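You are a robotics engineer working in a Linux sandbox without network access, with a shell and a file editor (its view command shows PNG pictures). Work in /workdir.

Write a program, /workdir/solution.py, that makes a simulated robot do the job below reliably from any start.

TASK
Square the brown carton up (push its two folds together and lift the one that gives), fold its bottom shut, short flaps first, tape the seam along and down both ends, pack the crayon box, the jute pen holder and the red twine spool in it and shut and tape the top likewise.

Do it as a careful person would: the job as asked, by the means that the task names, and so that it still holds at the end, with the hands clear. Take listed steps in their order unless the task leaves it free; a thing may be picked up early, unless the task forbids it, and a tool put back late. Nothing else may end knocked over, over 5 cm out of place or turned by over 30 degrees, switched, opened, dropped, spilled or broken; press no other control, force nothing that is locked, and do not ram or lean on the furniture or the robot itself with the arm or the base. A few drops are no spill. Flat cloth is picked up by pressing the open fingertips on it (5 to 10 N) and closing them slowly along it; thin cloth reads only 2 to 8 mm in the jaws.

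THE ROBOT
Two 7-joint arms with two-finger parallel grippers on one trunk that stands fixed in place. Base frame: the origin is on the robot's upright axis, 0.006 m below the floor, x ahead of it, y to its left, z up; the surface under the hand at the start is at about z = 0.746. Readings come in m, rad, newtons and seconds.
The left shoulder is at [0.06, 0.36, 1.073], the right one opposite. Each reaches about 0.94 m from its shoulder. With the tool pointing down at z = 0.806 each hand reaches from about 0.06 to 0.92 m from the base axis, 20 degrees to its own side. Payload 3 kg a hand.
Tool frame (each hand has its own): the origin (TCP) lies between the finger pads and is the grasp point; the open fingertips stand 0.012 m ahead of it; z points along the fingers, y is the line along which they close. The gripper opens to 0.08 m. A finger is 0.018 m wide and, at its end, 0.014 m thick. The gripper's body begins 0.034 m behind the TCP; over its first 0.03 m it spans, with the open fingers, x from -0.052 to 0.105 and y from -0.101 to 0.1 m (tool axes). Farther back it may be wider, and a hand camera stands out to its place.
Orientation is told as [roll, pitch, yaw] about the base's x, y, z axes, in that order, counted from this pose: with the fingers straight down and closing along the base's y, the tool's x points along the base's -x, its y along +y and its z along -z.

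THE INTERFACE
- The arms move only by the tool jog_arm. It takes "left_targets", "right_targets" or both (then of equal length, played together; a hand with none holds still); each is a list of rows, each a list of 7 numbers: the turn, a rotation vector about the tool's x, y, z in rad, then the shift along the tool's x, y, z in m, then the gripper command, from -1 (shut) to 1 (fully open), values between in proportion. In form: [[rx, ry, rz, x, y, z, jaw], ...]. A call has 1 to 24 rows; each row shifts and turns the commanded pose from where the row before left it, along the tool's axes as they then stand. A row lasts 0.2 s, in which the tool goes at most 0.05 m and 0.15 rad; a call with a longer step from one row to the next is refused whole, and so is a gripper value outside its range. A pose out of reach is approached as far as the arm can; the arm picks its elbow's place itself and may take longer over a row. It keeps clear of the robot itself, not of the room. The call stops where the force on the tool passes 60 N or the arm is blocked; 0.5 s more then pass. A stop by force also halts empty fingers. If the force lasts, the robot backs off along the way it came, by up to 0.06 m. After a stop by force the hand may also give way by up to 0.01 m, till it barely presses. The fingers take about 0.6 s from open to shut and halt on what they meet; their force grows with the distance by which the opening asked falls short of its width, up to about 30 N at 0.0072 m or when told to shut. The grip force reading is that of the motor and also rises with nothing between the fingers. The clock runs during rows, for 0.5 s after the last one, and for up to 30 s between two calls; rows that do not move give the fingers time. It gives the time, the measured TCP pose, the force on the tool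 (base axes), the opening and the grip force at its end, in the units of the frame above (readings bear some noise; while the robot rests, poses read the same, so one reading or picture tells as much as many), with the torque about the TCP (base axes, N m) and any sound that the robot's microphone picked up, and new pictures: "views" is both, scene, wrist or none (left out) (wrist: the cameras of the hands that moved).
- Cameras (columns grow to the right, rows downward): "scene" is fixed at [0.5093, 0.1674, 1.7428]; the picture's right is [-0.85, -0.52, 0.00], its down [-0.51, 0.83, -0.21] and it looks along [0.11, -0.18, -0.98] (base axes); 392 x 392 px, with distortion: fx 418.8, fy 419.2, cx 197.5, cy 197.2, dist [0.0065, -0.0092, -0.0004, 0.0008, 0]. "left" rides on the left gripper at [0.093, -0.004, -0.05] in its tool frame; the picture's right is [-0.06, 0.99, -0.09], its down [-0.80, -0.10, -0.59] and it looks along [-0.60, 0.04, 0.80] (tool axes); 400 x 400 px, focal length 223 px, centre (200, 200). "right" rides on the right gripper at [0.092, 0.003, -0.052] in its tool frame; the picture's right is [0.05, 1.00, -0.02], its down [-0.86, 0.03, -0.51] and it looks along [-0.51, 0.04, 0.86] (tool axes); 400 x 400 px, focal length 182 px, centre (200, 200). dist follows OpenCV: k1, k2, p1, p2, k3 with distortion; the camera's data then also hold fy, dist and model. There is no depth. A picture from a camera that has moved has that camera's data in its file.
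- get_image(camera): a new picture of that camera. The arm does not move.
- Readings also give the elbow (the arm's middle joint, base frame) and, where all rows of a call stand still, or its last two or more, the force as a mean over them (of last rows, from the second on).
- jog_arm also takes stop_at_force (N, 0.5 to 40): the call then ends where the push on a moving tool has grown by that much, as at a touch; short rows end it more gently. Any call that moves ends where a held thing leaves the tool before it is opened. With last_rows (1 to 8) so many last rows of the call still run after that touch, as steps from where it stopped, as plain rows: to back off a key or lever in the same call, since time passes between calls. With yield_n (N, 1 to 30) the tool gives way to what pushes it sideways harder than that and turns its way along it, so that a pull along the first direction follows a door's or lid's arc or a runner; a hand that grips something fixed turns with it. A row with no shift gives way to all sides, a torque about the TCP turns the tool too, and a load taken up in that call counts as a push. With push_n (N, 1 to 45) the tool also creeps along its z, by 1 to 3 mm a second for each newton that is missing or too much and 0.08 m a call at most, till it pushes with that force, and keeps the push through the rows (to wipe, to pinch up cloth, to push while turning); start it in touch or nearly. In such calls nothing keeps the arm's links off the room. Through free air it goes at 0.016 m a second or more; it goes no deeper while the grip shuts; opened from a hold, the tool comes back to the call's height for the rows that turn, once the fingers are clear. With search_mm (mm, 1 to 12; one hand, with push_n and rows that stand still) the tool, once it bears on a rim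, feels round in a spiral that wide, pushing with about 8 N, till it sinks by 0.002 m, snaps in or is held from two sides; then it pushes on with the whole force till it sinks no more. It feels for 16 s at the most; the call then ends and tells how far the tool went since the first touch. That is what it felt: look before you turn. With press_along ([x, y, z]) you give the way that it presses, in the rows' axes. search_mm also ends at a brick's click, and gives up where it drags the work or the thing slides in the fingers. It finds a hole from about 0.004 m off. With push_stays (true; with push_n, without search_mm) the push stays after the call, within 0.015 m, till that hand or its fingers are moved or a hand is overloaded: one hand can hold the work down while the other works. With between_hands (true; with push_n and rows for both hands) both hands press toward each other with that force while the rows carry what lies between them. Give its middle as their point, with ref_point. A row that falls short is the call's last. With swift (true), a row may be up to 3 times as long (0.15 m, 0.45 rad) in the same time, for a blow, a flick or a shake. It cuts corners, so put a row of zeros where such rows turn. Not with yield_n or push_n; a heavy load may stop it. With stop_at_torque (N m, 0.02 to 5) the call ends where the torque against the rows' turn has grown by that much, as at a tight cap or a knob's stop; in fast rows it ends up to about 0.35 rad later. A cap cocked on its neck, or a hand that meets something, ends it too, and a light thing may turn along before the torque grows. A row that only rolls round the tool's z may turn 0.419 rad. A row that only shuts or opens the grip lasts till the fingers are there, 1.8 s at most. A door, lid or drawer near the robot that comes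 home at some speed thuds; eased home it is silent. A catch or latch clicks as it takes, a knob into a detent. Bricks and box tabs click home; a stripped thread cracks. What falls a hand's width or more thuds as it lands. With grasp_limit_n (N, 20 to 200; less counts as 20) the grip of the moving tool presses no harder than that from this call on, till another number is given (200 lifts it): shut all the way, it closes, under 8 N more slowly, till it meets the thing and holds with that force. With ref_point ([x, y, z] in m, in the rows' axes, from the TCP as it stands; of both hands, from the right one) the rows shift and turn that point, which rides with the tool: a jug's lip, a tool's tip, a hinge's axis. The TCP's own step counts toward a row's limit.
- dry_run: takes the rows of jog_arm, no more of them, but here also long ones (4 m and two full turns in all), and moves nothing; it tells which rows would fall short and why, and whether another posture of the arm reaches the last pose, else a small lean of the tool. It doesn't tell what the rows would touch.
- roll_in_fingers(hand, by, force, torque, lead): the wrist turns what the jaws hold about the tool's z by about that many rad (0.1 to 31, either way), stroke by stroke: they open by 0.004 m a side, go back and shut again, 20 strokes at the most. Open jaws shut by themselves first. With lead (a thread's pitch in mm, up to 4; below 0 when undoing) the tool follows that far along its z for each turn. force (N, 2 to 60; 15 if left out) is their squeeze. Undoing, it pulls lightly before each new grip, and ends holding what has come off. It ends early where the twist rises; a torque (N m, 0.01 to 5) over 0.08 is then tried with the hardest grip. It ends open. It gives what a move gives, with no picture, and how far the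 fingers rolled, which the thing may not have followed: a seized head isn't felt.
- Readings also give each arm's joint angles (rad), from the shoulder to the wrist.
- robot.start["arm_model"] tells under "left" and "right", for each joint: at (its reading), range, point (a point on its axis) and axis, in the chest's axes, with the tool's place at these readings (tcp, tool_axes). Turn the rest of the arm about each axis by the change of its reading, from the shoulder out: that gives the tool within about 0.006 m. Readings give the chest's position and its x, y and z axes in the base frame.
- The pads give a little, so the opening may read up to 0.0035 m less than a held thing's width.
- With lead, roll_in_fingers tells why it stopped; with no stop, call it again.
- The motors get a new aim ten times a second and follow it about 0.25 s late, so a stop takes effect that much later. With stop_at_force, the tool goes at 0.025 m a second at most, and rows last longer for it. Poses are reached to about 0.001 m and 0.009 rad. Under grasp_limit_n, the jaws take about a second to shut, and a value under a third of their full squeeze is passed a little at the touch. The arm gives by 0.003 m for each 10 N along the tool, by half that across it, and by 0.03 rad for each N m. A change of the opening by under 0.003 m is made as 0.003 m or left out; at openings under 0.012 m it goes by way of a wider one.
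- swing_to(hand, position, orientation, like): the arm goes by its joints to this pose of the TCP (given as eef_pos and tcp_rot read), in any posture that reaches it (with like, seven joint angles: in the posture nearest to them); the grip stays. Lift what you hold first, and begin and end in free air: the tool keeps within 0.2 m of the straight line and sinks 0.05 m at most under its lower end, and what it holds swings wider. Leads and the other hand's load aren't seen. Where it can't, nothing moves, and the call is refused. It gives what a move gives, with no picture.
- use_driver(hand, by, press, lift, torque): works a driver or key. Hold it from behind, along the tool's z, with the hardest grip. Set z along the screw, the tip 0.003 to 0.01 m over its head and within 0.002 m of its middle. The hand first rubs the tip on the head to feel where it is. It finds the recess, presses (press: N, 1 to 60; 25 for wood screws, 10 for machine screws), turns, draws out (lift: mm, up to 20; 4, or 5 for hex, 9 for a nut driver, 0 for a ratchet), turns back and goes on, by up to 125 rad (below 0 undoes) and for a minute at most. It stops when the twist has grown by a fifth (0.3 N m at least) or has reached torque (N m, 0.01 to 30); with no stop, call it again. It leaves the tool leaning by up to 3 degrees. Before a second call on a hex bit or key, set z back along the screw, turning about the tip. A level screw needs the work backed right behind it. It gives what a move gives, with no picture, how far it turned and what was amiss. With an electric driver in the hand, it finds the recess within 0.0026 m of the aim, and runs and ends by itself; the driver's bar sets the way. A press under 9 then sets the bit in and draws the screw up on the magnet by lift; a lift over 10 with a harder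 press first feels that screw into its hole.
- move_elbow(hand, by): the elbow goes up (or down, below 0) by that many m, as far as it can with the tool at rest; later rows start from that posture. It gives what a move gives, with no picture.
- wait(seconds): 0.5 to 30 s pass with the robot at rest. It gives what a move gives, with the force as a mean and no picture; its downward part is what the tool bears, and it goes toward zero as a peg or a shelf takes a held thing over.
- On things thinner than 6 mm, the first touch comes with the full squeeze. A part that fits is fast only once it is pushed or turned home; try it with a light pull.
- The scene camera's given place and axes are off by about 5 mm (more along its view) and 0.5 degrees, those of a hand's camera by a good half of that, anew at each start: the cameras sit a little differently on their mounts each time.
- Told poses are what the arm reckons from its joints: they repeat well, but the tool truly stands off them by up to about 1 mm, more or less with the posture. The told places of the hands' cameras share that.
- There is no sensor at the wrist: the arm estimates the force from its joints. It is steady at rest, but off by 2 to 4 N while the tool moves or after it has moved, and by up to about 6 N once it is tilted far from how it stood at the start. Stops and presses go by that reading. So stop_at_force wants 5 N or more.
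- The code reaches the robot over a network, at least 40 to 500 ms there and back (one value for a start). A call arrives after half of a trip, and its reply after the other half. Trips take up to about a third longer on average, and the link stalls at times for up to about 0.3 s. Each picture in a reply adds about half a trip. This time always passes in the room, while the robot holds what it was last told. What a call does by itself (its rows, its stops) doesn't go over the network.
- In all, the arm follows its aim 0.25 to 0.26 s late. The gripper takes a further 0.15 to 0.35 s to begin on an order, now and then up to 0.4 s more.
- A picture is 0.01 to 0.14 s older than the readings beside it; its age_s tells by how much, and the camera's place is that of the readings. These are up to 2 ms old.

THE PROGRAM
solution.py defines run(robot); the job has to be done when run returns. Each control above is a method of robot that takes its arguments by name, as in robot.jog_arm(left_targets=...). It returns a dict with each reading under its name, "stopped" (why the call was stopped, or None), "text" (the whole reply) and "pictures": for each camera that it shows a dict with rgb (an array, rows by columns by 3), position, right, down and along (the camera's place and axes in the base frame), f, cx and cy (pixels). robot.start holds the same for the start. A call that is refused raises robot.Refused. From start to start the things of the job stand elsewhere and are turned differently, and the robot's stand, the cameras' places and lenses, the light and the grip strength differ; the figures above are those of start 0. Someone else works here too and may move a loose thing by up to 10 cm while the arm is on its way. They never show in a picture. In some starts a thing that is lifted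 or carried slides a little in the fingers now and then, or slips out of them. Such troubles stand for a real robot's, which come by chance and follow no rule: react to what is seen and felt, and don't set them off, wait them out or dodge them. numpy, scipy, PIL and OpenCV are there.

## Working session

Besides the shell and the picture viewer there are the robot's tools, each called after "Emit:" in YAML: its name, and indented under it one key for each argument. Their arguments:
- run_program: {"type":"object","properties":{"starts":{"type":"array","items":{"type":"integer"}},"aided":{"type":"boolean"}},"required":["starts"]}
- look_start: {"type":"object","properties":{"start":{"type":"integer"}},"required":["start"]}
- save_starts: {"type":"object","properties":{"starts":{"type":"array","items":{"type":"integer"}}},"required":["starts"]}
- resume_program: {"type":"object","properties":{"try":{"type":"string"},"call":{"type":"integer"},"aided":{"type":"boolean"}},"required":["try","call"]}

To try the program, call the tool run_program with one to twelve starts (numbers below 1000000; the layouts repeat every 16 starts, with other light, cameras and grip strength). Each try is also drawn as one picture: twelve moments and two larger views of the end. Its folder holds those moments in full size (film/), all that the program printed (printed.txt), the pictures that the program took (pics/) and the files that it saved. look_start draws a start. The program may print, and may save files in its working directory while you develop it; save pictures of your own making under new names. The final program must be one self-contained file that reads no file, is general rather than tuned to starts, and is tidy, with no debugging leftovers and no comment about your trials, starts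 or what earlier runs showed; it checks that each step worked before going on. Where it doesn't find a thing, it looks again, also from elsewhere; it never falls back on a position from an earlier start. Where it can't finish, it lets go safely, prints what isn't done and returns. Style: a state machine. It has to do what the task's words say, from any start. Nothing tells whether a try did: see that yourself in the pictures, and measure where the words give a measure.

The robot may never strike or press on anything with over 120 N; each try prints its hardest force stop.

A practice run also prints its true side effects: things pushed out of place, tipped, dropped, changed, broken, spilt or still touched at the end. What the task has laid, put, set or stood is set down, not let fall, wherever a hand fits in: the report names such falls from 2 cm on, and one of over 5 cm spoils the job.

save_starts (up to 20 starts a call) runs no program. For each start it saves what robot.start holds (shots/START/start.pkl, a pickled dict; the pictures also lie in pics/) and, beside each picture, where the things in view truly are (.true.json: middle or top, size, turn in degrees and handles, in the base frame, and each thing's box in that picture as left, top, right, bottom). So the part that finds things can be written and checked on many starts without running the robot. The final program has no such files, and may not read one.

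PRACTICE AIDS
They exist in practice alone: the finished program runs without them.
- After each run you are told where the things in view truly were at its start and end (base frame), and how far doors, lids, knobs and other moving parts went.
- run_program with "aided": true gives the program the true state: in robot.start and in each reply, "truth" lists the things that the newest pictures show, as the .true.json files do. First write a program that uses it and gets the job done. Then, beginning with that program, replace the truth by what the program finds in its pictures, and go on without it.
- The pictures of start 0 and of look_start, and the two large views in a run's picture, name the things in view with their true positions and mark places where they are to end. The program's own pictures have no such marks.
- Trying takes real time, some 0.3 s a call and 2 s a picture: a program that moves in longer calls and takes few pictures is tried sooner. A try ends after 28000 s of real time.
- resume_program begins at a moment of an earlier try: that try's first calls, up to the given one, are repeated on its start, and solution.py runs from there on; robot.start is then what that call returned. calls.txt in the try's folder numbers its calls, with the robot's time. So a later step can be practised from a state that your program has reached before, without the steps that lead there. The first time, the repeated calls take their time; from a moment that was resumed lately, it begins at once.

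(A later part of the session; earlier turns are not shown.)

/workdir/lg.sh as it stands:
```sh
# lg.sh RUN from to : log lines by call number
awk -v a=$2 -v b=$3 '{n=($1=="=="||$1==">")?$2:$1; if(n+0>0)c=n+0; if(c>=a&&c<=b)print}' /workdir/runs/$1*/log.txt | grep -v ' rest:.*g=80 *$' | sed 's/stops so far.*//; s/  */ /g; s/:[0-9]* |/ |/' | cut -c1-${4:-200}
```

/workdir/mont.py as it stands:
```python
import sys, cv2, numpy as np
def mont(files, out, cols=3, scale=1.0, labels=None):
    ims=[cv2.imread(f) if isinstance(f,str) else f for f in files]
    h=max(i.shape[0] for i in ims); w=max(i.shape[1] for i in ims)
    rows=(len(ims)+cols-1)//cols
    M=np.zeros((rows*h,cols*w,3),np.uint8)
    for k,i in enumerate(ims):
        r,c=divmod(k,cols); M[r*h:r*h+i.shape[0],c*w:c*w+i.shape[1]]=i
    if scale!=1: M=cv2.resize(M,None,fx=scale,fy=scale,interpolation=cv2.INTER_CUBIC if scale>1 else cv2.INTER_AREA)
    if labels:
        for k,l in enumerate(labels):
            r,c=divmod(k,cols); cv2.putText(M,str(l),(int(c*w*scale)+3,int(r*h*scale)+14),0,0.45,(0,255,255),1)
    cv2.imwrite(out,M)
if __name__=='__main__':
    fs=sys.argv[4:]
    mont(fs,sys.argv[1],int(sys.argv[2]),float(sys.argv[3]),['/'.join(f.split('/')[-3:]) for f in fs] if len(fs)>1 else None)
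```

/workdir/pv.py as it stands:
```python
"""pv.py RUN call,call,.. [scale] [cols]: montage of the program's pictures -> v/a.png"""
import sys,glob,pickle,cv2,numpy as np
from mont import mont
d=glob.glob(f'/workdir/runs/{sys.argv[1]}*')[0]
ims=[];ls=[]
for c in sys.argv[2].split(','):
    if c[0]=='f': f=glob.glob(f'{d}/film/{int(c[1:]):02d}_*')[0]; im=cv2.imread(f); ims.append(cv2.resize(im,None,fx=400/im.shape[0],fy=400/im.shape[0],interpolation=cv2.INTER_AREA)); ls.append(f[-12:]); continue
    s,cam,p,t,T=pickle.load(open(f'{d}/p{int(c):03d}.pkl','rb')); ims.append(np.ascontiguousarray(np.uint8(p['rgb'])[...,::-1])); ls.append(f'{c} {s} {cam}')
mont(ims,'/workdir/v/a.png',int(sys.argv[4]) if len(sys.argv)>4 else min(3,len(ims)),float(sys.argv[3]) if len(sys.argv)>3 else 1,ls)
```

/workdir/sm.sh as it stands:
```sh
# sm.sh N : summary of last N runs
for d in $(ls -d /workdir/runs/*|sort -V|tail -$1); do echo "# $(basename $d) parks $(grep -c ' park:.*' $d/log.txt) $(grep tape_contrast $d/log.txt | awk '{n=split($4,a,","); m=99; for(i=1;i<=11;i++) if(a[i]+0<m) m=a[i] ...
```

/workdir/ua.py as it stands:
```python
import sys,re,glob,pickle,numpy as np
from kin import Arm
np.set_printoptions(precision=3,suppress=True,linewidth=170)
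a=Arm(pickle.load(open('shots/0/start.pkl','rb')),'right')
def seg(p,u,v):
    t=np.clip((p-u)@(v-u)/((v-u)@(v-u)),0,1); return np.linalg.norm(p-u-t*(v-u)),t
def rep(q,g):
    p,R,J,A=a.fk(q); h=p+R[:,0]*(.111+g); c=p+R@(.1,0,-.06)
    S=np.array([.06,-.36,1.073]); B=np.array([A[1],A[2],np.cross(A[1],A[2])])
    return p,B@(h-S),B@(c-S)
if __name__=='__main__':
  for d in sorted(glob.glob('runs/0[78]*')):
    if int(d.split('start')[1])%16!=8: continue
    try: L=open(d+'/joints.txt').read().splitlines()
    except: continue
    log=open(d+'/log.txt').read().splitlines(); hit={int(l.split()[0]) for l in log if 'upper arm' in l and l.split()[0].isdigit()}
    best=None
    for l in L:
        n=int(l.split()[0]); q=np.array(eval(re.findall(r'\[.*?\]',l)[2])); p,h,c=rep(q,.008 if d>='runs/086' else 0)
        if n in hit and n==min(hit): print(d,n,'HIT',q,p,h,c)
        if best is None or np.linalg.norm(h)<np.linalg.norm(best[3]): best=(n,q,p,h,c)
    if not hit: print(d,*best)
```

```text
truly, parts that move: brown carton back bottom flap turns from 90 (shut) to 0 (open) degrees: 0 at the start, -0.6 to 90.3 on the way, 45 at the end; brown carton front bottom flap turns from 90 (shut) to 0 (open) degrees: 0 at the start, 0 to 90.3 on the way, 45 at the end; brown carton left bottom flap turns from 90 (shut) to 0 (open) degrees: 0 at the start, 0 to 168.9 on the way, 89 at the end; brown carton back wall turns from 90 (shut) to 0 (open) degrees: 178 at the start, 82.5 to 178 on the way, 92.6 at the end; brown carton right bottom flap turns from 90 (shut) to 0 (open) degrees: -0 at the start, -0 to 165.3 on the way, 88.9 at the end; brown carton left wall turns from 90 (shut) to 0 (open) degrees: 2 at the start, 2 to 97.5 on the way, 87.4 at the end; brown carton back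 top flap turns from 90 (shut) to 0 (open) degrees: 0 at the start, -0.4 to 0.5 on the way, -0.3 at the end; brown carton front top flap turns from 90 (shut) to 0 (open) degrees: 0 at the start, 0 to 1.1 on the way, 1.1 at the end

start 74: the program ran to its end; ended at 830 s after 391 calls; force stops 0; side effects: none; picture: runs/092_start74/film.png
truly, at the start (base frame, m): brown carton middle [0.576, 0.106, 0.739], turned -81.0 degrees; crayon box middle [0.722, 0.372, 0.75], turned -163.0 degrees; brown carton inside top [0.529, 0.098, 0.816], turned -81.0 degrees; jute pen holder middle [0.534, 0.365, 0.775], turned -175.0 degrees; red twine spool middle [0.553, 0.463, 0.759], turned 148.0 degrees; brown carton back wall middle [0.6, -0.042, 0.748], turned to 178.0 degrees (shut 90.0, open 0.0); brown carton back top flap middle [0.69, -0.028, 0.748], turned to 0.0 degrees (shut 90.0, open 0.0); brown carton right wall middle [0.605, -0.077, 0.741], turned to 2.0 degrees (shut 90.0, open 0.0); brown carton back bottom flap middle [0.51, -0.057, 0.748], turned to 0.0 degrees (shut 90.0, open 0.0); brown carton right top flap middle [0.692, -0.063, 0.741], turned to -0.0 degrees (shut 90.0, open 0.0); brown carton right bottom flap middle [0.519, -0.091, 0.741], turned to -0.0 degrees (shut 90.0, open 0.0); brown carton left wall middle [0.57, 0.14, 0.746], turned to 2.0 degrees (shut 90.0, open 0.0); brown carton front top flap middle [0.666, 0.12, 0.739], turned to 0.0 degrees (shut 90.0, open 0.0); brown carton front bottom flap middle [0.486, 0.091, 0.739], turned to 0.0 degrees (shut 90.0, open 0.0); brown carton left top flap middle [0.656, 0.154, 0.746], turned to 0.0 degrees (shut 90.0, open 0.0); brown carton left bottom flap middle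 [0.484, 0.126, 0.746], turned to 0.0 degrees (shut 90.0, open 0.0)
truly, at the end (base frame, m): brown carton middle [0.57, 0.085, 0.792], turned -14.0 degrees; brown carton left top flap middle [0.484, 0.029, 0.841], turned to 90.4 degrees (shut 90.0, open 0.0); brown carton front top flap middle [0.561, 0.048, 0.845], turned to 90.4 degrees (shut 90.0, open 0.0); brown carton back top flap middle [0.549, -0.029, 0.845], turned to 90.3 degrees (shut 90.0, open 0.0); brown carton back wall middle [0.54, -0.066, 0.792], turned to 92.6 degrees (shut 90.0, open 0.0); brown carton left wall middle [0.446, 0.036, 0.792], turned to 87.4 degrees (shut 90.0, open 0.0); brown carton right top flap middle [0.626, -0.009, 0.84], turned to 91.8 degrees (shut 90.0, open 0.0); brown carton right wall middle [0.664, -0.017, 0.792], turned to 87.4 degrees (shut 90.0, open 0.0)
truly, parts that move: brown carton back wall turns from 90 (shut) to 0 (open) degrees: 178 at the start, 75.9 to 178 on the way, 92.6 at the end; brown carton back top flap turns from 90 (shut) to 0 (open) degrees: 0 at the start, -97.6 to 90.4 on the way, 90.3 at the end; brown carton right wall turns from 90 (shut) to 0 (open) degrees: 2 at the start, 2 to 104.1 on the way, 87.4 at the end; brown carton back bottom flap turns from 90 (shut) to 0 (open) degrees: 0 at the start, -0.2 to 90.3 on the way, 90 at the end; brown carton right top flap turns from 90 (shut) to 0 (open) degrees: -0 at the start, -0 to 172 on the way, 91.8 at the end; brown carton right bottom flap turns from 90 (shut) to 0 (open) degrees: -0 at the start, -0 to 167.8 on the way, 89.7 at the end; brown carton left wall turns from 90 (shut) to 0 (open) degrees: 2 at the start, 2 to 104.1 on the way, 87.4 at the end; brown carton front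 top flap turns from 90 (shut) to 0 (open) degrees: 0 at the start, -97 to 90.4 on the way, 90.4 at the end

start 75: the program ran to its end; ended at 888 s after 437 calls; force stops 0; side effects: none; picture: runs/092_start75/film.png
truly, at the start (base frame, m): brown carton middle [0.604, 0.11, 0.74], turned -91.0 degrees; crayon box middle [0.735, 0.303, 0.75], turned -153.0 degrees; brown carton inside top [0.557, 0.11, 0.817], turned -91.0 degrees; jute pen holder middle [0.598, 0.411, 0.771], turned 32.0 degrees; red twine spool middle [0.477, 0.39, 0.76], turned 40.0 degrees; brown carton back bottom flap middle [0.511, -0.039, 0.75], turned to 0.0 degrees (shut 90.0, open 0.0); brown carton right bottom flap middle [0.515, -0.075, 0.743], turned to -0.0 degrees (shut 90.0, open 0.0); brown carton back wall middle [0.603, -0.04, 0.75], turned to 178.0 degrees (shut 90.0, open 0.0); brown carton right wall middle [0.602, -0.076, 0.743], turned to 2.0 degrees (shut 90.0, open 0.0); brown carton back top flap middle [0.694, -0.041, 0.75], turned to 0.0 degrees (shut 90.0, open 0.0); brown carton right top flap middle [0.69, -0.076, 0.743], turned to -0.0 degrees (shut 90.0, open 0.0); brown carton front bottom flap middle [0.513, 0.11, 0.74], turned to 0.0 degrees (shut 90.0, open 0.0); brown carton left bottom flap middle [0.517, 0.146, 0.747], turned to 0.0 degrees (shut 90.0, open 0.0); red tape gun middle [0.697, -0.279, 0.768], turned 58.0 degrees; brown carton left wall middle [0.604, 0.145, 0.747], turned to 2.0 degrees (shut 90.0, open 0.0); brown carton front top flap middle [0.695, 0.109, 0.74], turned to 0.0 degrees (shut 90.0, open 0.0)
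truly, at the end (base frame, m): brown carton middle [0.567, 0.072, 0.794], turned -3.0 degrees; brown carton left top flap middle [0.492, 0.001, 0.842], turned to 90.6 degrees (shut 90.0, open 0.0); brown carton front top flap middle [0.564, 0.034, 0.847], turned to 90.3 degrees (shut 90.0, open 0.0); brown carton back top flap middle [0.566, -0.044, 0.847], turned to 90.3 degrees (shut 90.0, open 0.0); brown carton back wall middle [0.564, -0.082, 0.794], turned to 92.6 degrees (shut 90.0, open 0.0); brown carton left wall middle [0.453, 0.002, 0.794], turned to 87.4 degrees (shut 90.0, open 0.0); brown carton right top flap middle [0.639, -0.011, 0.843], turned to 90.2 degrees (shut 90.0, open 0.0); brown carton right wall middle [0.677, -0.012, 0.794], turned to 87.4 degrees (shut 90.0, open 0.0); red tape gun middle [0.702, -0.278, 0.768], turned 59.0 degrees
truly, parts that move: brown carton back bottom flap turns from 90 (shut) to 0 (open) degrees: 0 at the start, -0.1 to 90.3 on the way, 90 at the end; brown carton right bottom flap turns from 90 (shut) to 0 (open) degrees: -0 at the start, -0 to 172 on the way, 89.7 at the end; brown carton back wall turns from 90 (shut) to 0 (open) degrees: 178 at the start, 85.8 to 178 on the way, 92.6 at the end; brown carton right wall turns from 90 (shut) to 0 (open) degrees: 2 at the start, 2 to 94.2 on the way, 87.4 at the end; brown carton back top flap turns from 90 (shut) to 0 (open) degrees: 0 at the start, -97.5 to 90.3 on the way, 90.3 at the end; brown carton right top flap turns from 90 (shut) to 0 (open) degrees: -0 at the start, -0 to 169.6 on the way, 90.2 at the end; brown carton front bottom flap turns from 90 (shut) to 0 (open) degrees: 0 at the start, 0 to 90.3 on the way, 90 at the end; brown carton left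 bottom flap turns from 90 (shut) to 0 (open) degrees: 0 at the start, 0 to 169.4 on the way, 89.7 at the end

start 77: the program ran to its end; ended at 426 s after 226 calls; force stops 0; side effects: none; picture: runs/092_start77/film.png
truly, at the start (base frame, m): brown carton middle [0.646, -0.039, 0.746], turned -77.0 degrees; crayon box middle [0.804, 0.195, 0.756], turned -46.0 degrees; brown carton inside top [0.6, -0.049, 0.822], turned -77.0 degrees; jute pen holder middle [0.722, 0.262, 0.776], turned 104.0 degrees; red twine spool middle [0.628, 0.211, 0.765], turned 102.0 degrees; brown carton back bottom flap middle [0.59, -0.205, 0.755], turned to 0.0 degrees (shut 90.0, open 0.0); brown carton right bottom flap middle [0.602, -0.239, 0.748], turned to -0.0 degrees (shut 90.0, open 0.0); brown carton back wall middle [0.679, -0.185, 0.755], turned to 178.0 degrees (shut 90.0, open 0.0); brown carton front bottom flap middle [0.557, -0.059, 0.746], turned to 0.0 degrees (shut 90.0, open 0.0); brown carton left bottom flap middle [0.553, -0.024, 0.752], turned to 0.0 degrees (shut 90.0, open 0.0); brown carton left wall middle [0.638, -0.005, 0.752], turned to 2.0 degrees (shut 90.0, open 0.0); brown carton back top flap middle [0.768, -0.165, 0.755], turned to 0.0 degrees (shut 90.0, open 0.0); brown carton front top flap middle [0.735, -0.019, 0.746], turned to 0.0 degrees (shut 90.0, open 0.0); red tape gun middle [0.675, -0.433, 0.773], turned -5.0 degrees; brown carton left top flap middle [0.724, 0.015, 0.752], turned to 0.0 degrees (shut 90.0, open 0.0)
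truly, at the end (base frame, m): brown carton middle [0.62, 0.062, 0.873], turned 168.0 degrees; crayon box middle [0.804, 0.195, 0.756], turned -46.0 degrees; brown carton inside top [0.605, -0.013, 0.92], turned 168.0 degrees; jute pen holder middle [0.581, 0.334, 0.776], turned 104.0 degrees; red twine spool middle [0.715, 0.341, 0.765], turned 102.0 degrees; red tape gun middle [0.767, -0.461, 0.771], turned -146.0 degrees; brown carton right bottom flap middle [0.529, 0.001, 0.92], turned to 92.5 degrees (shut 90.0, open 0.0); brown carton right wall middle [0.492, 0.01, 0.873], turned to 87.4 degrees (shut 90.0, open 0.0); brown carton front bottom flap middle [0.613, 0.024, 0.926], turned to 90.3 degrees (shut 90.0, open 0.0); brown carton right top flap middle [0.492, 0.01, 0.785], turned to 0.0 degrees (shut 90.0, open 0.0); brown carton back bottom flap middle [0.59, -0.05, 0.926], turned to 90.3 degrees (shut 90.0, open 0.0); brown carton back wall middle [0.583, -0.087, 0.873], turned to 92.6 degrees (shut 90.0, open 0.0)
truly, parts that move: brown carton back bottom flap turns from 90 (shut) to 0 (open) degrees: 0 at the start, -2.6 to 90.4 on the way, 90.3 at the end; brown carton right bottom flap turns from 90 (shut) to 0 (open) degrees: -0 at the start, -0 to 172 on the way, 92.5 at the end; brown carton back wall turns from 90 (shut) to 0 (open) degrees: 178 at the start, 85 to 178 on the way, 92.6 at the end; brown carton front bottom flap turns from 90 (shut) to 0 (open) degrees: 0 at the start, -2.9 to 90.3 on the way, 90.3 at the end; brown carton left bottom flap turns from 90 (shut) to 0 (open) degrees: 0 at the start, 0 to 170.8 on the way, 90.6 at the end; brown carton left wall turns from 90 (shut) to 0 (open) degrees: 2 at the start, 2 to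 95 on the way, 87.4 at the end; brown carton back top flap turns from 90 (shut) to 0 (open) degrees: 0 at the start, -0.7 to 1.2 on the way, 0.7 at the end; brown carton front top flap turns from 90 (shut) to 0 (open) degrees: 0 at the start, -0.3 to 1.5 on the way, 0.7 at the end

start 79: the program ran to its end; ended at 754 s after 399 calls; force stops 0; side effects: none; picture: runs/092_start79/film.png
truly, at the start (base frame, m): crayon box middle [0.828, 0.285, 0.743], turned 17.0 degrees; brown carton inside top [0.588, 0.058, 0.811], turned -106.0 degrees; jute pen holder middle [0.645, 0.431, 0.768], turned -83.0 degrees; red twine spool middle [0.587, 0.243, 0.754], turned 166.0 degrees; brown carton back bottom flap middle [0.505, -0.074, 0.743], turned to 0.0 degrees (shut 90.0, open 0.0); brown carton right bottom flap middle [0.499, -0.109, 0.737], turned to -0.0 degrees (shut 90.0, open 0.0); brown carton back wall middle [0.593, -0.099, 0.743], turned to 178.0 degrees (shut 90.0, open 0.0); brown carton right wall middle [0.583, -0.133, 0.737], turned to 2.0 degrees (shut 90.0, open 0.0); brown carton front bottom flap middle [0.545, 0.07, 0.734], turned to 0.0 degrees (shut 90.0, open 0.0); brown carton left bottom flap middle [0.559, 0.103, 0.741], turned to 0.0 degrees (shut 90.0, open 0.0); brown carton left wall middle [0.643, 0.079, 0.741], turned to 2.0 degrees (shut 90.0, open 0.0); brown carton back top flap middle [0.68, -0.124, 0.743], turned to 0.0 degrees (shut 90.0, open 0.0); brown carton right top flap middle [0.667, -0.156, 0.737], turned to -0.0 degrees (shut 90.0, open 0.0)
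truly, at the end (base frame, m): brown carton middle [0.598, 0.075, 0.787], turned -9.0 degrees; brown carton left top flap middle [0.517, 0.012, 0.836], turned to 90.1 degrees (shut 90.0, open 0.0); brown carton front top flap middle [0.592, 0.038, 0.84], turned to 90.3 degrees (shut 90.0, open 0.0); brown carton back top flap middle [0.587, -0.04, 0.84], turned to 90.3 degrees (shut 90.0, open 0.0); brown carton left wall middle [0.479, 0.016, 0.787], turned to 87.4 degrees (shut 90.0, open 0.0); brown carton back wall middle [0.581, -0.077, 0.787], turned to 92.6 degrees (shut 90.0, open 0.0); brown carton right top flap middle [0.662, -0.014, 0.836], turned to 90.3 degrees (shut 90.0, open 0.0); red tape gun middle [0.706, -0.288, 0.761], turned 13.0 degrees
truly, parts that move: brown carton back bottom flap turns from 90 (shut) to 0 (open) degrees: 0 at the start, 0 to 90.4 on the way, 90 at the end; brown carton right bottom flap turns from 90 (shut) to 0 (open) degrees: -0 at the start, -0 to 171.9 on the way, 89.7 at the end; brown carton back wall turns from 90 (shut) to 0 (open) degrees: 178 at the start, 85.3 to 178 on the way, 92.6 at the end; brown carton right wall turns from 90 (shut) to 0 (open) degrees: 2 at the start, 2 to 94.7 on the way, 87.4 at the end; brown carton front bottom flap turns from 90 (shut) to 0 (open) degrees: 0 at the start, 0 to 90.3 on the way, 90 at the end; brown carton left bottom flap turns from 90 (shut) to 0 (open) degrees: 0 at the start, 0 to 166.4 on the way, 89.7 at the end; brown carton left wall turns from 90 (shut) to 0 (open) degrees: 2 at the start, 2 to 94.7 on the way, 87.4 at the end; brown carton back top flap turns from 90 (shut) to 0 (open) degrees: 0 at the start, -96.5 to 90.3 on the way, 90.3 at the end

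start 80: the program ran to its end; ended at 931 s after 431 calls; force stops 0; side effects: none; picture: runs/092_start80/film.png
truly, at the start (base frame, m): brown carton middle [0.586, -0.062, 0.749], turned -90.0 degrees; crayon box middle [0.729, 0.243, 0.759], turned 90.0 degrees; brown carton inside top [0.539, -0.062, 0.825], turned -90.0 degrees; jute pen holder middle [0.517, 0.197, 0.781], turned 66.0 degrees; red twine spool middle [0.627, 0.295, 0.768], turned -64.0 degrees; brown carton back wall middle [0.587, -0.212, 0.757], turned to 178.0 degrees (shut 90.0, open 0.0); brown carton back bottom flap middle [0.496, -0.212, 0.757], turned to 0.2 degrees (shut 90.0, open 0.0); brown carton left wall middle [0.586, -0.027, 0.755], turned to 2.0 degrees (shut 90.0, open 0.0); brown carton front bottom flap middle [0.495, -0.062, 0.749], turned to 0.0 degrees (shut 90.0, open 0.0); brown carton back top flap middle [0.679, -0.211, 0.757], turned to 0.0 degrees (shut 90.0, open 0.0); brown carton left bottom flap middle [0.499, -0.027, 0.755], turned to 0.0 degrees (shut 90.0, open 0.0); brown carton front top flap middle [0.678, -0.061, 0.749], turned to 0.0 degrees (shut 90.0, open 0.0); brown carton left top flap middle [0.673, -0.026, 0.755], turned to 0.0 degrees (shut 90.0, open 0.0); red tape gun middle [0.582, -0.392, 0.775], turned -57.0 degrees; carton leaflet middle [0.947, -0.091, 0.879], turned -113.0 degrees
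truly, at the end (base frame, m): brown carton middle [0.558, 0.088, 0.801], turned -4.0 degrees; brown carton left top flap middle [0.482, 0.017, 0.85], turned to 90.5 degrees (shut 90.0, open 0.0); brown carton front top flap middle [0.555, 0.049, 0.854], turned to 90.4 degrees (shut 90.0, open 0.0); brown carton back top flap middle [0.556, -0.028, 0.854], turned to 90.3 degrees (shut 90.0, open 0.0); brown carton left wall middle [0.444, 0.018, 0.801], turned to 87.5 degrees (shut 90.0, open 0.0); brown carton back wall middle [0.554, -0.066, 0.801], turned to 92.5 degrees (shut 90.0, open 0.0); brown carton right top flap middle [0.629, 0.004, 0.849], turned to 92.0 degrees (shut 90.0, open 0.0); brown carton right wall middle [0.667, 0.003, 0.801], turned to 87.5 degrees (shut 90.0, open 0.0); red tape gun middle [0.584, -0.39, 0.775], turned -57.0 degrees
truly, parts that move: brown carton back wall turns from 90 (shut) to 0 (open) degrees: 178 at the start, 86.4 to 178 on the way, 92.5 at the end; brown carton back bottom flap turns from 90 (shut) to 0 (open) degrees: 0.2 at the start, 0 to 90.4 on the way, 90 at the end; brown carton left wall turns from 90 (shut) to 0 (open) degrees: 2 at the start, 2 to 93.6 on the way, 87.5 at the end; brown carton front bottom flap turns from 90 (shut) to 0 (open) degrees: 0 at the start, 0 to 90.4 on the way, 90 at the end; brown carton back top flap turns from 90 (shut) to 0 (open) degrees: 0 at the start, -97.2 to 90.4 on the way, 90.3 at the end; brown carton left bottom flap turns from 90 (shut) to 0 (open) degrees: 0 at the start, 0 to 171.4 on the way, 89.7 at the end; brown carton front top flap turns from 90 (shut) to 0 (open) degrees: 0 at the start, -96.3 to 90.4 on the way, 90.4 at the end; brown carton left top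 flap turns from 90 (shut) to 0 (open) degrees: 0 at the start, 0 to 170.4 on the way, 90.5 at the end
```

```bash
cd /workdir && bash sm.sh 12 | cut -c1-330
```

```text
# 092_start61 parks 2 [182: 40 38,37 31,29][445: 40 37,34 25,24] snaps 2
    352 !! tape: stopped in row 6 (right hand): the held thing left the tool
    445 !! Done.
# 092_start62 parks 1 [167: 41 50,37 31,28][432: 39 39,35 27,26] snaps 2
    237 !! pack: stopped in row 4 (left hand): the held thing left the tool
    432 !! Done.
# 092_start65 parks 2 [182: 40 45,44 27,25][403: 38 40,42 22,21] snaps 2
    403 !! Done.
# 092_start66 parks 3 [261: 34 49,49 27,25][476: 33 49,48 23,21] snaps 2
    161 !! fold_short: the short flaps do not stay level
    476 !! Done.
# 092_start68 parks 3  snaps 0
    147 !! tape: stopped in row 4 (right hand): the held thing left the tool
    169 !! retrieve: the tape gun is not where it was seen
    191 !! retrieve: the tape gun is not where it was seen
    213 !! retrieve: the tape gun is not where it was seen
    235 !! retrieve: the tape gun is not where it was seen
    237 !! Not done: shutting and taping the bottom, packing the crayon box, packing the twine spool, packing the pen holder, shut
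# 092_start74 parks 1 [171: 41 57,41 25,26][391: 40 38,36 23,23] snaps 2
    391 !! Done.
# 092_start75 parks 2 [180: 34 49,41 30,26][437: 33 40,38 25,23] snaps 2
    347 !! tape: stopped in row 6 (right hand): the held thing left the tool
    437 !! Done.
# 092_start77 parks 2  snaps 1
    168 !! tape: stopped in row 15 (right hand): the held thing left the tool
    181 !! retrieve: the tape gun is out of reach
    195 !! retrieve: the tape gun is out of reach
    209 !! retrieve: the tape gun is out of reach
    223 !! retrieve: the tape gun is out of reach
    226 !! Not done: shutting and taping the bottom, packing the crayon box, packing the twine spool, packing the pen holder, shut
# 092_start79 parks 2 [182: 32 28,31 28,27][399: 31 33,32 24,24] snaps 2
    399 !! Done.
# 092_start80 parks 4 [211: 36 43,42 31,29][431: 35 39,38 23,23] snaps 2
    431 !! Done.
# 092_start104 parks 3  snaps 4
    192 !! the right upper arm leant on something, up to 5 N
    194 !! tape: the right upper arm leant on something, up to 4 N
    272 !! the right upper arm leant on something, up to 6 N
    274 !! tape: the right upper arm leant on something, up to 21 N
    359 !! the right upper arm leant on something, up to 7 N
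    361 !! tape: the right upper arm leant on something, up to 15 N
    452 !! the right upper arm leant on something, up to 6 N
    454 !! tape: the right upper arm leant on something, up to 24 N
    468 !! Not done: shutting and taping the bottom, packing the crayon box, packing the twine spool, packing the pen holder, shut
# 092_start120 parks 4 [229: 50 47,47 29,29][472: 46 46,47 22,23] snaps 2
    472 !! Done.
```

```bash
cd /workdir; bash lg.sh 092_start68 144 170 190 | grep -v "make_way\|let_go\|rest:\|stand_back"; bash lg.sh 092_start77 166 182 190 | grep -v "make_way\|let_go\|rest:"; ls runs/092_start68/p1[56]* runs/092_start77/p17* | xargs -n1 basename | tr '\n' ' '
```

```text
 144 take | r 666,-411,760 F=2,0,1 g=22 T=0.09 
 > 145 red_share 0.208
 146 tape | r 665,-411,810 F=1,2,-3 g=22 T=0.06 gun:700,-394,809/0
 147 tape | r 666,-410,939 e=-107,-378,-228 r=127 F=3,1,3 g=0 thud row 4 (right hand): the held thing left the tool; the comman gun:663,-435,776/19/t90
!! tape: stopped in row 4 (right hand): the held thing left the tool; the commanded pose is now the measured one
== 149 recover t=269 BB=45 FB=45 LB=89 RB=89 FT=1 LW=87
 > 154 fitted 0.46 along 583,-7,731/-8.9 (90, 90, 48, 45) skew 2 moved 0,1 err 0,1
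== 154 retrieve t=273 BB=45 FB=45 LB=89 RB=89 FT=1 LW=87
 156 look_down | r 658,-416,1040 F=0,0,1 g=80 
 158 look_down | r 658,-416,1041 F=2,1,0 g=80 
 > 159 find tape gun 0.32 539,-480,731/-160.3
 > 159 find tape gun 0.24 534,-481,731/-160.3
 > 159 find tape gun 0.33 708,-450,731/-70.8
 > 159 find tape gun 0.16 611,-480,731/-69.4
 > 159 find tape gun 0.42 683,-397,731/109.2
 > 159 hunt Toppled 683,-397,731/109.2
 162 approach | r 693,-424,1043 F=1,2,2 g=80 
 164 approach | r 693,-424,953 F=0,0,1 g=80 
 > 165 find tape gun 0.36 685,-395,731/110.2
 > 165 find tape gun 0.36 685,-395,731/110.2
 > 165 polish 685,-395,731/109.8 []
 166 approach | r 695,-422,873 F=2,1,1 g=80 
 > 167 find tape gun 0.23 681,-393,731/114.5
 > 167 find tape gun 0.24 719,-379,731/111.7
 168 retrace | r 693,-424,953 F=1,0,0 g=80 
 169 retrace | r 692,-424,1043 F=0,1,0 g=80 
!! retrieve: the tape gun is not where it was seen
 166 lay_strip | r 380,36,1049 F=-1,0,-4 g=22 T=0.27 gun:414,29,1031/-13/t90
 167 leave_seam | l 584,236,1048 F=0,-3,0 g=60 
 168 tape | r 583,-291,1173 e=-57,156,120 r=112 F=0,0,1 g=0 thud row 15 (right hand): the held thing left the tool; the comma 
!! tape: stopped in row 15 (right hand): the held thing left the tool; the commanded pose is now the measured one
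== 170 recover t=344 BB=90 FB=90 LB=91 RB=92 BT=1 FT=1 LW=87 wall:583,-87,873/0
 > 175 fitted 0.34 along 599,-14,744/-12.5 (90, 87, 48, 45) skew 2 moved -1,-1 err -2,-2
== 175 retrieve t=351 BB=90 FB=90 LB=91 RB=92 BT=1 FT=1 LW=87
 177 look_down | r 581,-286,1053 F=-1,0,0 g=80 gun:767,-461,771/-146/t176
 179 look_down | r 580,-286,1054 F=0,1,0 g=80 
 > 180 find tape gun 0.25 799,-426,744/-161.2
 > 180 find tape gun 0.38 811,-453,744/-147.2
 > 180 find tape gun 0.31 731,-437,744/113.0
 > 180 find tape gun 0.16 473,-198,744/-191.2
 > 180 find tape gun 0.29 765,-500,744/-63.8
 > 180 hunt FlippedGun 811,-453,744/-147.2
!! retrieve: the tape gun is out of reach
 182 retrace | l 350,270,1080 F=-2,-1,0 g=80 
p153.pkl p154.pkl p157.pkl p159.pkl p165.pkl p167.pkl p174.pkl p175.pkl p178.pkl 
```

```bash
cd /workdir && bash lg.sh 092_start104 183 206 190 | grep -v "make_way\|let_go\|rest:"; python3 ua.py | tail -2; grep "^18[5-9]\|^19[0-4]" runs/092_start104/joints.txt | sed 's/\[[^]]*\] \[[^]]*\]//'; grep "choose_work" runs/092_start1{04,20}/log.txt
```

```text
 183 lay_strip | r 480,-263,1106 e=2,1,5 r=0 F=5,0,10 g=22 T=0.11 rip, rip, rip gun:503,-260,1074/4/t90
 188 lay_strip | r 328,-273,1052 F=3,0,-2 g=22 T=0.27 rip gun:362,-269,1049/4/t90
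 189 hold_seam | l 590,-248,993 F=-2,1,-1 g=60 
 190 hold_seam | l 590,-250,930 e=1,-1,7 r=0 F=-3,0,10 g=60 
 191 lay_strip | r 286,-276,1049 F=3,0,-4 g=22 T=0.44 gun:321,-273,1049/4/t90
 192 push_at | r 274,-277,1012 F=5,2,-2 g=27 snap gun:306,-274,1004/4/t90 the right upper arm leant on something, up to 5 N
!! the right upper arm leant on something, up to 5 N
 193 tape | r 254,-279,1024 e=5,0,-4 r=0 F=8,1,-6 g=30 gun:284,-275,1010/5/t90 the right upper arm leant on something, up to 22 N
 194 leave_seam | l 465,-25,1035 F=-2,0,-2 g=60 the right upper arm leant on something, up to 4 N
!! tape: the right upper arm leant on something, up to 4 N
 195 retrace | l 589,-250,930 e=0,0,7 r=0 F=-5,-1,12 g=60 
 197 retrace | r 572,-543,1123 e=-3,-1,3 r=1 F=3,0,-3 g=25 T=0.35 gun:593,-545,1109/-52/t50
 199 retrace | r 245,-782,808 F=0,2,-3 g=24 T=0.14 gun:271,-791,807/-56/t4
 200 retrace | r 246,-783,760 F=2,1,3 g=24 T=0.02 gun:271,-791,760/-55
 201 retrace | r 246,-783,757 e=2,1,-3 r=1 F=1,2,0 g=60 
 202 retrace | r 248,-784,808 F=0,0,1 g=60 
 203 retrace | r 247,-782,888 F=0,0,-2 g=60 
 204 retrace | r 245,-782,978 F=1,0,0 g=60 
== 206 recover t=405 BB=90 FB=90 LB=90 RB=91 LW=87
runs/088_start104 346 [-0.049  0.028 -0.075  1.902  0.086  1.187 -1.166] [ 0.63  -0.417  1.125] [-0.133  0.056  0.513] [-0.121  0.118  0.519]
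runs/089_start104 324 [-0.093 -0.604 -0.082  2.505  0.03   1.196 -1.08 ] [ 0.431 -0.418  1.13 ] [-0.123 -0.138  0.283] [-0.111 -0.092  0.324]
185  [-0.63, -0.051, 0.333, 2.428, 1.314, 1.831, 0.564] [0.1262, -0.375, 1.3932]
186  [-0.63, -0.051, 0.333, 2.428, 1.314, 1.831, 0.564] [0.1262, -0.375, 1.3932]
187  [-0.63, -0.051, 0.333, 2.428, 1.314, 1.831, 0.564] [0.1262, -0.375, 1.3932]
188  [-0.661, -0.316, 0.183, 2.85, 1.126, 1.913, -0.447] [0.053, -0.335, 1.399]
189  [-0.661, -0.312, 0.182, 2.848, 1.126, 1.915, -0.449] [0.0527, -0.336, 1.399]
190  [-0.66, -0.312, 0.182, 2.85, 1.126, 1.913, -0.452] [0.054, -0.3361, 1.3989]
191  [-0.712, -0.414, 0.152, 2.944, 1.044, 1.962, -0.56] [0.029, -0.3168, 1.395]
192  [-0.709, -0.304, 0.14, 2.971, 0.997, 1.874, -0.768] [0.0552, -0.3411, 1.399]
193  [-0.733, -0.41, 0.103, 3.019, 0.951, 1.93, -0.738] [0.0279, -0.3201, 1.3962]
194  [-0.733, -0.414, 0.103, 3.021, 0.953, 1.93, -0.737] [0.0273, -0.319, 1.3949]
runs/092_start104/log.txt:  > 13 choose_work_place work 555,-260,731/2.0 flat 442,-498,731/-41.8 table 332,-357,731/-38.4 leaflet 644,-643,731/-38.1
runs/092_start120/log.txt:  > 13 choose_work_place work 560,-265,732/2.0 flat 441,-500,732/-41.8 table 328,-365,732/-38.5 leaflet 651,-648,732/-38.5
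```

```bash
cd /workdir && grep "^16[0-3]\|^18[0-5]" runs/092_start104/joints.txt | sed 's/\[[^]]*\] \[[^]]*\]//'; sed -n 183,188p runs/092_start104/calls.txt | cut -c1-250; grep -n "leave_seam" runs/092_start120/log.txt | head -1; grep "^20[1-9]\|^21[0-2]" runs/092_start120/joints.txt | sed 's/\[[^]]*\] \[[^]]*\]//'; python3 pv.py 092_start68 157,159,165,167 1 4
```

```text
161  [-0.44, 0.606, 0.393, 1.438, 1.297, 1.642, 1.229] [0.2929, -0.4352, 1.289]
162  [-0.438, 0.606, 0.391, 1.438, 1.297, 1.642, 1.229] [0.2929, -0.4352, 1.289]
163  [-0.438, 0.606, 0.391, 1.438, 1.297, 1.642, 1.229] [0.2929, -0.4352, 1.289]
180  [-0.445, 0.646, 0.377, 1.559, 1.274, 1.613, 1.267] [0.2998, -0.4409, 1.2791]
181  [-0.546, 0.36, 0.393, 1.939, 1.312, 1.667, 0.881] [0.233, -0.4281, 1.3421]
182  [-0.546, 0.361, 0.393, 1.939, 1.312, 1.669, 0.885] [0.233, -0.4281, 1.3421]
183  [-0.63, -0.051, 0.333, 2.428, 1.316, 1.831, 0.565] [0.1262, -0.375, 1.3932]
184  [-0.63, -0.051, 0.333, 2.428, 1.314, 1.831, 0.564] [0.1262, -0.375, 1.3932]
185  [-0.63, -0.051, 0.333, 2.428, 1.314, 1.831, 0.564] [0.1262, -0.375, 1.3932]
183 351.7 s jog_arm
184 352.9 s swing_to
185 354.1 s swing_to
186 355.2 s swing_to
187 356.4 s swing_to
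188 361.1 s jog_arm
187:  194 leave_seam:1474 | l 491,-23,1037 F=1,0,1 g=80   
201  [-0.36, -0.351, -0.082, 2.894, 1.194, 1.789, -0.396] [0.028, -0.3551, 1.3981]
202  [-0.36, -0.353, -0.082, 2.894, 1.194, 1.789, -0.396] [0.028, -0.3551, 1.3981]
203  [-0.398, -0.483, -0.126, 3.009, 1.119, 1.806, -0.471] [-0.013, -0.341, 1.3911]
204  [-0.389, -0.365, -0.147, 3.033, 1.079, 1.754, -0.709] [0.0219, -0.357, 1.3969]
205  [-0.382, -0.351, -0.143, 3.021, 1.087, 1.752, -0.717] [0.0259, -0.3592, 1.398]
206  [-0.379, -0.349, -0.143, 3.018, 1.091, 1.752, -0.716] [0.0271, -0.3592, 1.398]
207  [-0.377, -0.34, -0.141, 3.012, 1.093, 1.752, -0.709] [0.0291, -0.36, 1.3979]
208  [-0.377, -0.34, -0.141, 3.012, 1.096, 1.751, -0.707] [0.0291, -0.36, 1.3979]
209  [-0.356, -0.169, -0.138, 2.983, 1.101, 1.7, -0.841] [0.0819, -0.3799, 1.3979]
210  [-0.318, -0.229, -0.08, 2.827, 1.225, 1.749, -0.103] [0.066, -0.369, 1.399]
211  [-0.337, -0.295, -0.101, 2.894, 1.178, 1.763, -0.12] [0.044, -0.3631, 1.3991]
212  [-0.337, -0.297, -0.101, 2.894, 1.18, 1.763, -0.12] [0.044, -0.3631, 1.3991]
```

View /workdir/v/a.png

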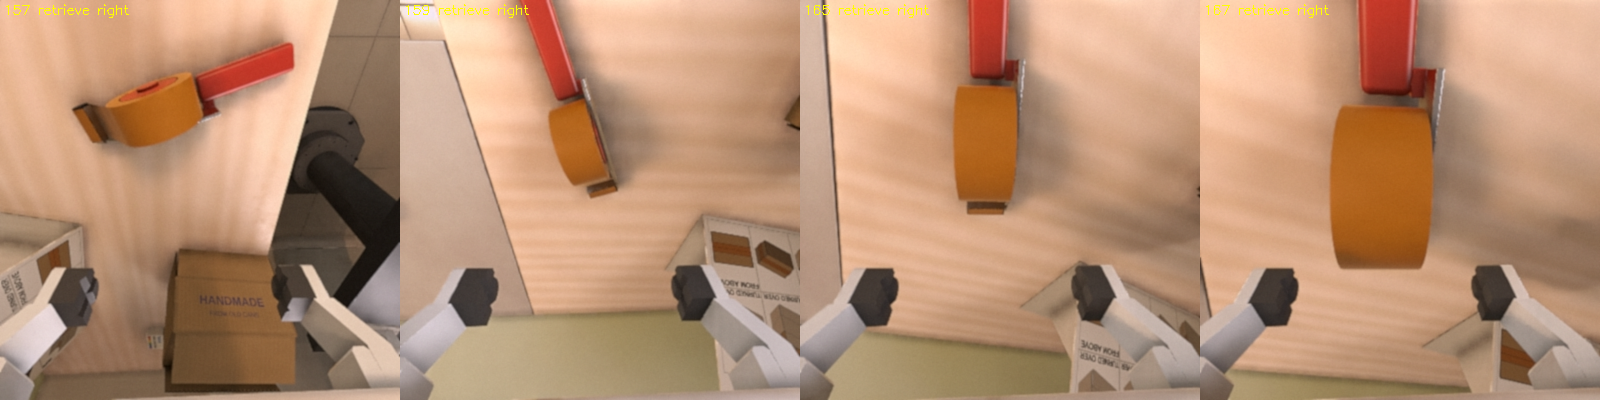

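```bash
cd /workdir && cat ov.py; sed -n 15,90p src/c_shapes.py; for d in runs/0[5-9]*; do [ -f $d/log.txt ] && grep -v '^!!' $d/log.txt | awk -v d=${d#runs/} '/right hand.: the held thing left/{s=$1" "$2" "$5; w=1} w&&/gun:/{match($0,/gun:[^ ]*/); print d, s, substr($0,RSTART,RLENGTH); w=0}'; done
```

```text
"""offline vision helpers on saved runs"""
import warnings;warnings.simplefilter('ignore')
import sys,glob,pickle,time,numpy as np
exec(''.join(open(f).read() for f in sorted(glob.glob('src/?_*.py'))))
from mont import mont
np.set_printoptions(precision=3,suppress=True,linewidth=170)
class _Un(pickle.Unpickler):
    def persistent_load(s,k): return globals()[k]
P=lambda p:f'{np.int32(p.point[:2]*1000)}/{p.yaw:.0f}'
def rundir(r): return glob.glob(f'runs/{r}')[0]
def state(r,call):
    f=[x for x in sorted(glob.glob(rundir(r)+'/s[0-9]*.pkl')) if int(x.split('/s')[-1][:3])<=call][-1]
    return _Un(open(f,'rb')).load()[1]
def view(r,n):
    s,cam,p,t,T=pickle.load(open(f'{rundir(r)}/p{n:03d}.pkl','rb'))
    v=View(p) if t is None else View(p,Frame(*t[:3]),t[3]); v.raw=np.uint8(p['rgb']); v.T=T; v.cam=cam; return v
NAMES=dict(gun='red tape gun',box='crayon box',spool='red twine spool',holder='jute pen holder')
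def draw(v,items,k=2):
    im=cv2.resize((v.raw[:,:,::-1]*(0.6+0.4*v.free[...,None])).astype(np.uint8),None,fx=k,fy=k,interpolation=cv2.INTER_CUBIC)
    for sh,pl in items:
        for p,s in zip(v.pixels(pl.world(sh[:,:3])),sh):
            if abs(p).max()<2000: cv2.circle(im,tuple(np.int32((p+.5)*k)),1,(0,255,0) if not s[6:].any() else (255,255,0) if s[6:].sum()>0 else (255,0,0),-1)
    return im
           (FLAT_DEPTH, -0.184, 0.01), (FLAT_DEPTH, 0.036, 0.009), (0.128, 0.186, 0.004)], 0.02, closed=True),
    *(edges([(side * 0.06, 0.036, 0.009), (side * 0.12, 0.036, 0.009)], 0.012) for side in (-1, 1))])

# The tape gun about a point of its handle: x toward the roller, the roll on the side of y, its plate below.
GUN_GRIP, GUN_HUB, GUN_ROLLER = 0.008, vec(0.077, 0.026, 0.054), vec(0.184, -0.036, 0.054)
GUN_PLATE = edges([(0.185, -0.032, 0), (0.177, -0.044, 0), (0.008, -0.016, 0), (0.005, 0.038, 0), (0.104, 0.039, 0)], 0.015, True)
GUN_HANDLE = np.vstack([
    edges([(0.02, 0.011, 0.036), (-0.109, 0.011, 0.036), (-0.109, -0.011, 0.036), (0.02, -0.011, 0.036)], 0.015),
    tinted(edges([(-0.1, 0, 0.036), (0.015, 0, 0.036)], 0.012), red=1),
    tinted(edges([(-0.01, 0.04, 0.03), (-0.13, 0.04, 0.03), (-0.13, -0.04, 0.03), (0.02, -0.04, 0.03)], 0.04), red=-1)])
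GUN = np.vstack([circle(GUN_HUB, 0.037, 18), circle(GUN_HUB, 0.053, 12), circle(GUN_ROLLER, 0.01, 4),
                 tinted(circle(GUN_HUB, 0.025, 8), red=1), GUN_HANDLE])
GUN_FROM_BELOW = np.vstack([
    GUN_PLATE, tinted(oblong(0.02, 0.12, -0.012, 0.022, 0, 0.02), red=-1, busy=-1),
    *(circle((*GUN_HUB[:2], 0.004), radius, 24)[2:11] for radius in (0.037, 0.053)),
    tinted(circle((*GUN_HUB[:2], 0.004), 0.027, 36)[6:13], red=1),
    posed(GUN_HANDLE[GUN_HANDLE[:, 0] < 0], Frame(-0.01 * Z, np.eye(3)))])
GUN_EDGEWISE = np.vstack([
    GUN_PLATE, circle(GUN_HUB, 0.053, 16), edges([(0.01, 0, 0.012), (-0.109, 0, 0.012), (-0.109, 0, 0.045), (0.01, 0, 0.045)], 0.012),
    tinted(edges([(0, 0, 0.018), (-0.1, 0, 0.018), (-0.1, 0, 0.039), (0, 0, 0.039)], 0.014), red=1),
    tinted(edges([(-0.03, 0, -0.01), (-0.135, 0, -0.01), (-0.135, 0, 0.068), (-0.03, 0, 0.068)], 0.02), red=-1)])


def spool_shape(radius=0.0245, height=0.043):
    top = vec(0, 0, height)
    return np.vstack([
        circle(top * 0.9, radius, 16), circle(top * 0.1, radius, 8), circle(top, 0.008, 12),
        tinted(circle(top, 0.017, 6), red=1), tinted(circle(top * 0.15, 0.016, 8), red=1),
        tinted(circle(top, 0.003, 6), red=-1), tinted(circle(top, 0.045, 8), red=-1)])


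def holder_shape(radius=0.028, height=0.071):
    top = vec(0, 0, height)
    return np.vstack([
        circle(top, radius - 0.001, 12), circle(top, radius - 0.004, 16), circle(top * 0.03, radius, 8),
        tinted(circle(top, 0.014, 8), red=1), tinted(circle(top, 0.003, 6), red=1),
        tinted(circle(top * 0.05, 0.02, 6), red=-1), tinted(circle(top, radius + 0.007, 8), red=-1)])


def lying_shape(radius, height, red):
    """A spool (red) or a holder (not so) as seen from the side of its x."""
    def outline(margin, spacing):
        y, z = radius + margin, height + margin
        return edges([(0, -y, -margin), (0, y, -margin), (0, y, z), (0, -y, z)], spacing, closed=True)

    rims = np.vstack([circle((0, 0, z), radius, 16) for z in (0, height)])
    return np.vstack([rims[rims[:, 0] > 0.001], *(edges([(0, y, 0), (0, y, height)], 0.006) for y in (-radius, radius)),
                      tinted(outline(-0.012, 0.01), red=1.5 * red - 0.5, busy=1 - red), tinted(outline(0.014, 0.025), -1, -1),
                      tinted(circle((0, 0, height - 0.003), 0.012, 4), red=1)])


def box_shape(half_length=0.05, half_width=0.025, height=0.024):
    def outline(margin, z, spacing):
        return oblong(-half_length - margin, half_length + margin, -half_width - margin, half_width + margin, z, spacing)

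    return np.vstack([outline(0, height, 0.008), outline(0, 0, 0.025),
                      tinted(outline(-0.015, height, 0.012), red=-0.5, busy=1),
                      tinted(outline(0.025, height / 2, 0.03), busy=-1)])


PADS = np.vstack([edges([(0.0082, side * 0.042, 0.0105), (0.0082, side * 0.0495, 0.0105), (0.0082, side * 0.0495, -0.004),
                         (-0.0105, side * 0.0495, -0.004), (-0.0105, side * 0.043, -0.004)], 0.0015) for side in (-1, 1)])


def mount_error(shots):
    """How far a hand's camera sits off its told place (tool axes), from (view, tool) pairs of the open fingertips."""
    view, tool = shots[0]
    sight = tool_axes(tool.local(view.origin), Y)
    best = np.zeros(3)
    for step, count, blur in ((0.001, 9, 1), (0.0002, 5, 0)):
        line = np.arange(-count, count + 1) * step
        shifts = best + np.stack(np.meshgrid(line, line, 2 * line), -1).reshape(-1, 3) @ sight.T
        best = shifts[sum(match([view], PADS, tool, blur, shifts @ tool.axes.T) for view, tool in shots).argmax()]
    return -best


051_start21 101 tape:1182 582,-476,814 gun:601,-435,771/41
070_start20 368 put:980 659,-414,789 gun:702,-388,759/37
070_start25 153 tape:1277 602,-69,1187 gun:669,-88,791/167/t90
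071_start24 186 tape:1309 240,-779,806 gun:281,-790,760/-38
071_start24 265 tape:1309 239,-776,811 gun:290,-779,760/-44
071_start25 153 tape:1310 471,-243,1180 gun:581,-251,770/-157/t177
073_start24 427 tape:1315 238,-782,804 gun:280,-793,810/-38
073_start40 23 park:1029 632,-264,815 gun:283,-792,809/-38
073_start40 202 retrace:505 610,-544,1164 gun:695,-593,759/-140/t178
079_start41 143 tape:1481 454,-354,1072 gun:498,-352,793/-28/t91
079_start41 166 set_right:1569 535,-388,935 gun:560,-185,769/16/t175
079_start41 228 tape:1481 534,-174,1189 gun:585,-247,798/172/t86
085_start49 174 tape:1522 537,-377,818 gun:582,-383,827/-30
085_start49 431 tape:1523 538,-376,1037 gun:440,-356,776/24/t179
085_start50 391 tape:1523 514,-431,936 gun:497,-495,766/11
085_start60 170 put:1193 726,-343,868 gun:741,-431,769/75/t177
087_start104 283 tape:1530 241,-774,810 gun:262,-797,760/-70
087_start61 174 put:1193 642,-446,802 gun:683,-444,773/-12
087_start69 23 park:1212 589,-469,858 gun:610,-448,771/45
092_start61 352 tape:1559 639,-448,823 gun:667,-446,773/-7
092_start68 147 tape:1560 666,-410,939 gun:663,-435,776/19/t90
092_start75 347 tape:1559 709,-347,818 gun:731,-333,768/31
092_start77 168 tape:1576 583,-291,1173 gun:767,-461,771/-146/t176
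```

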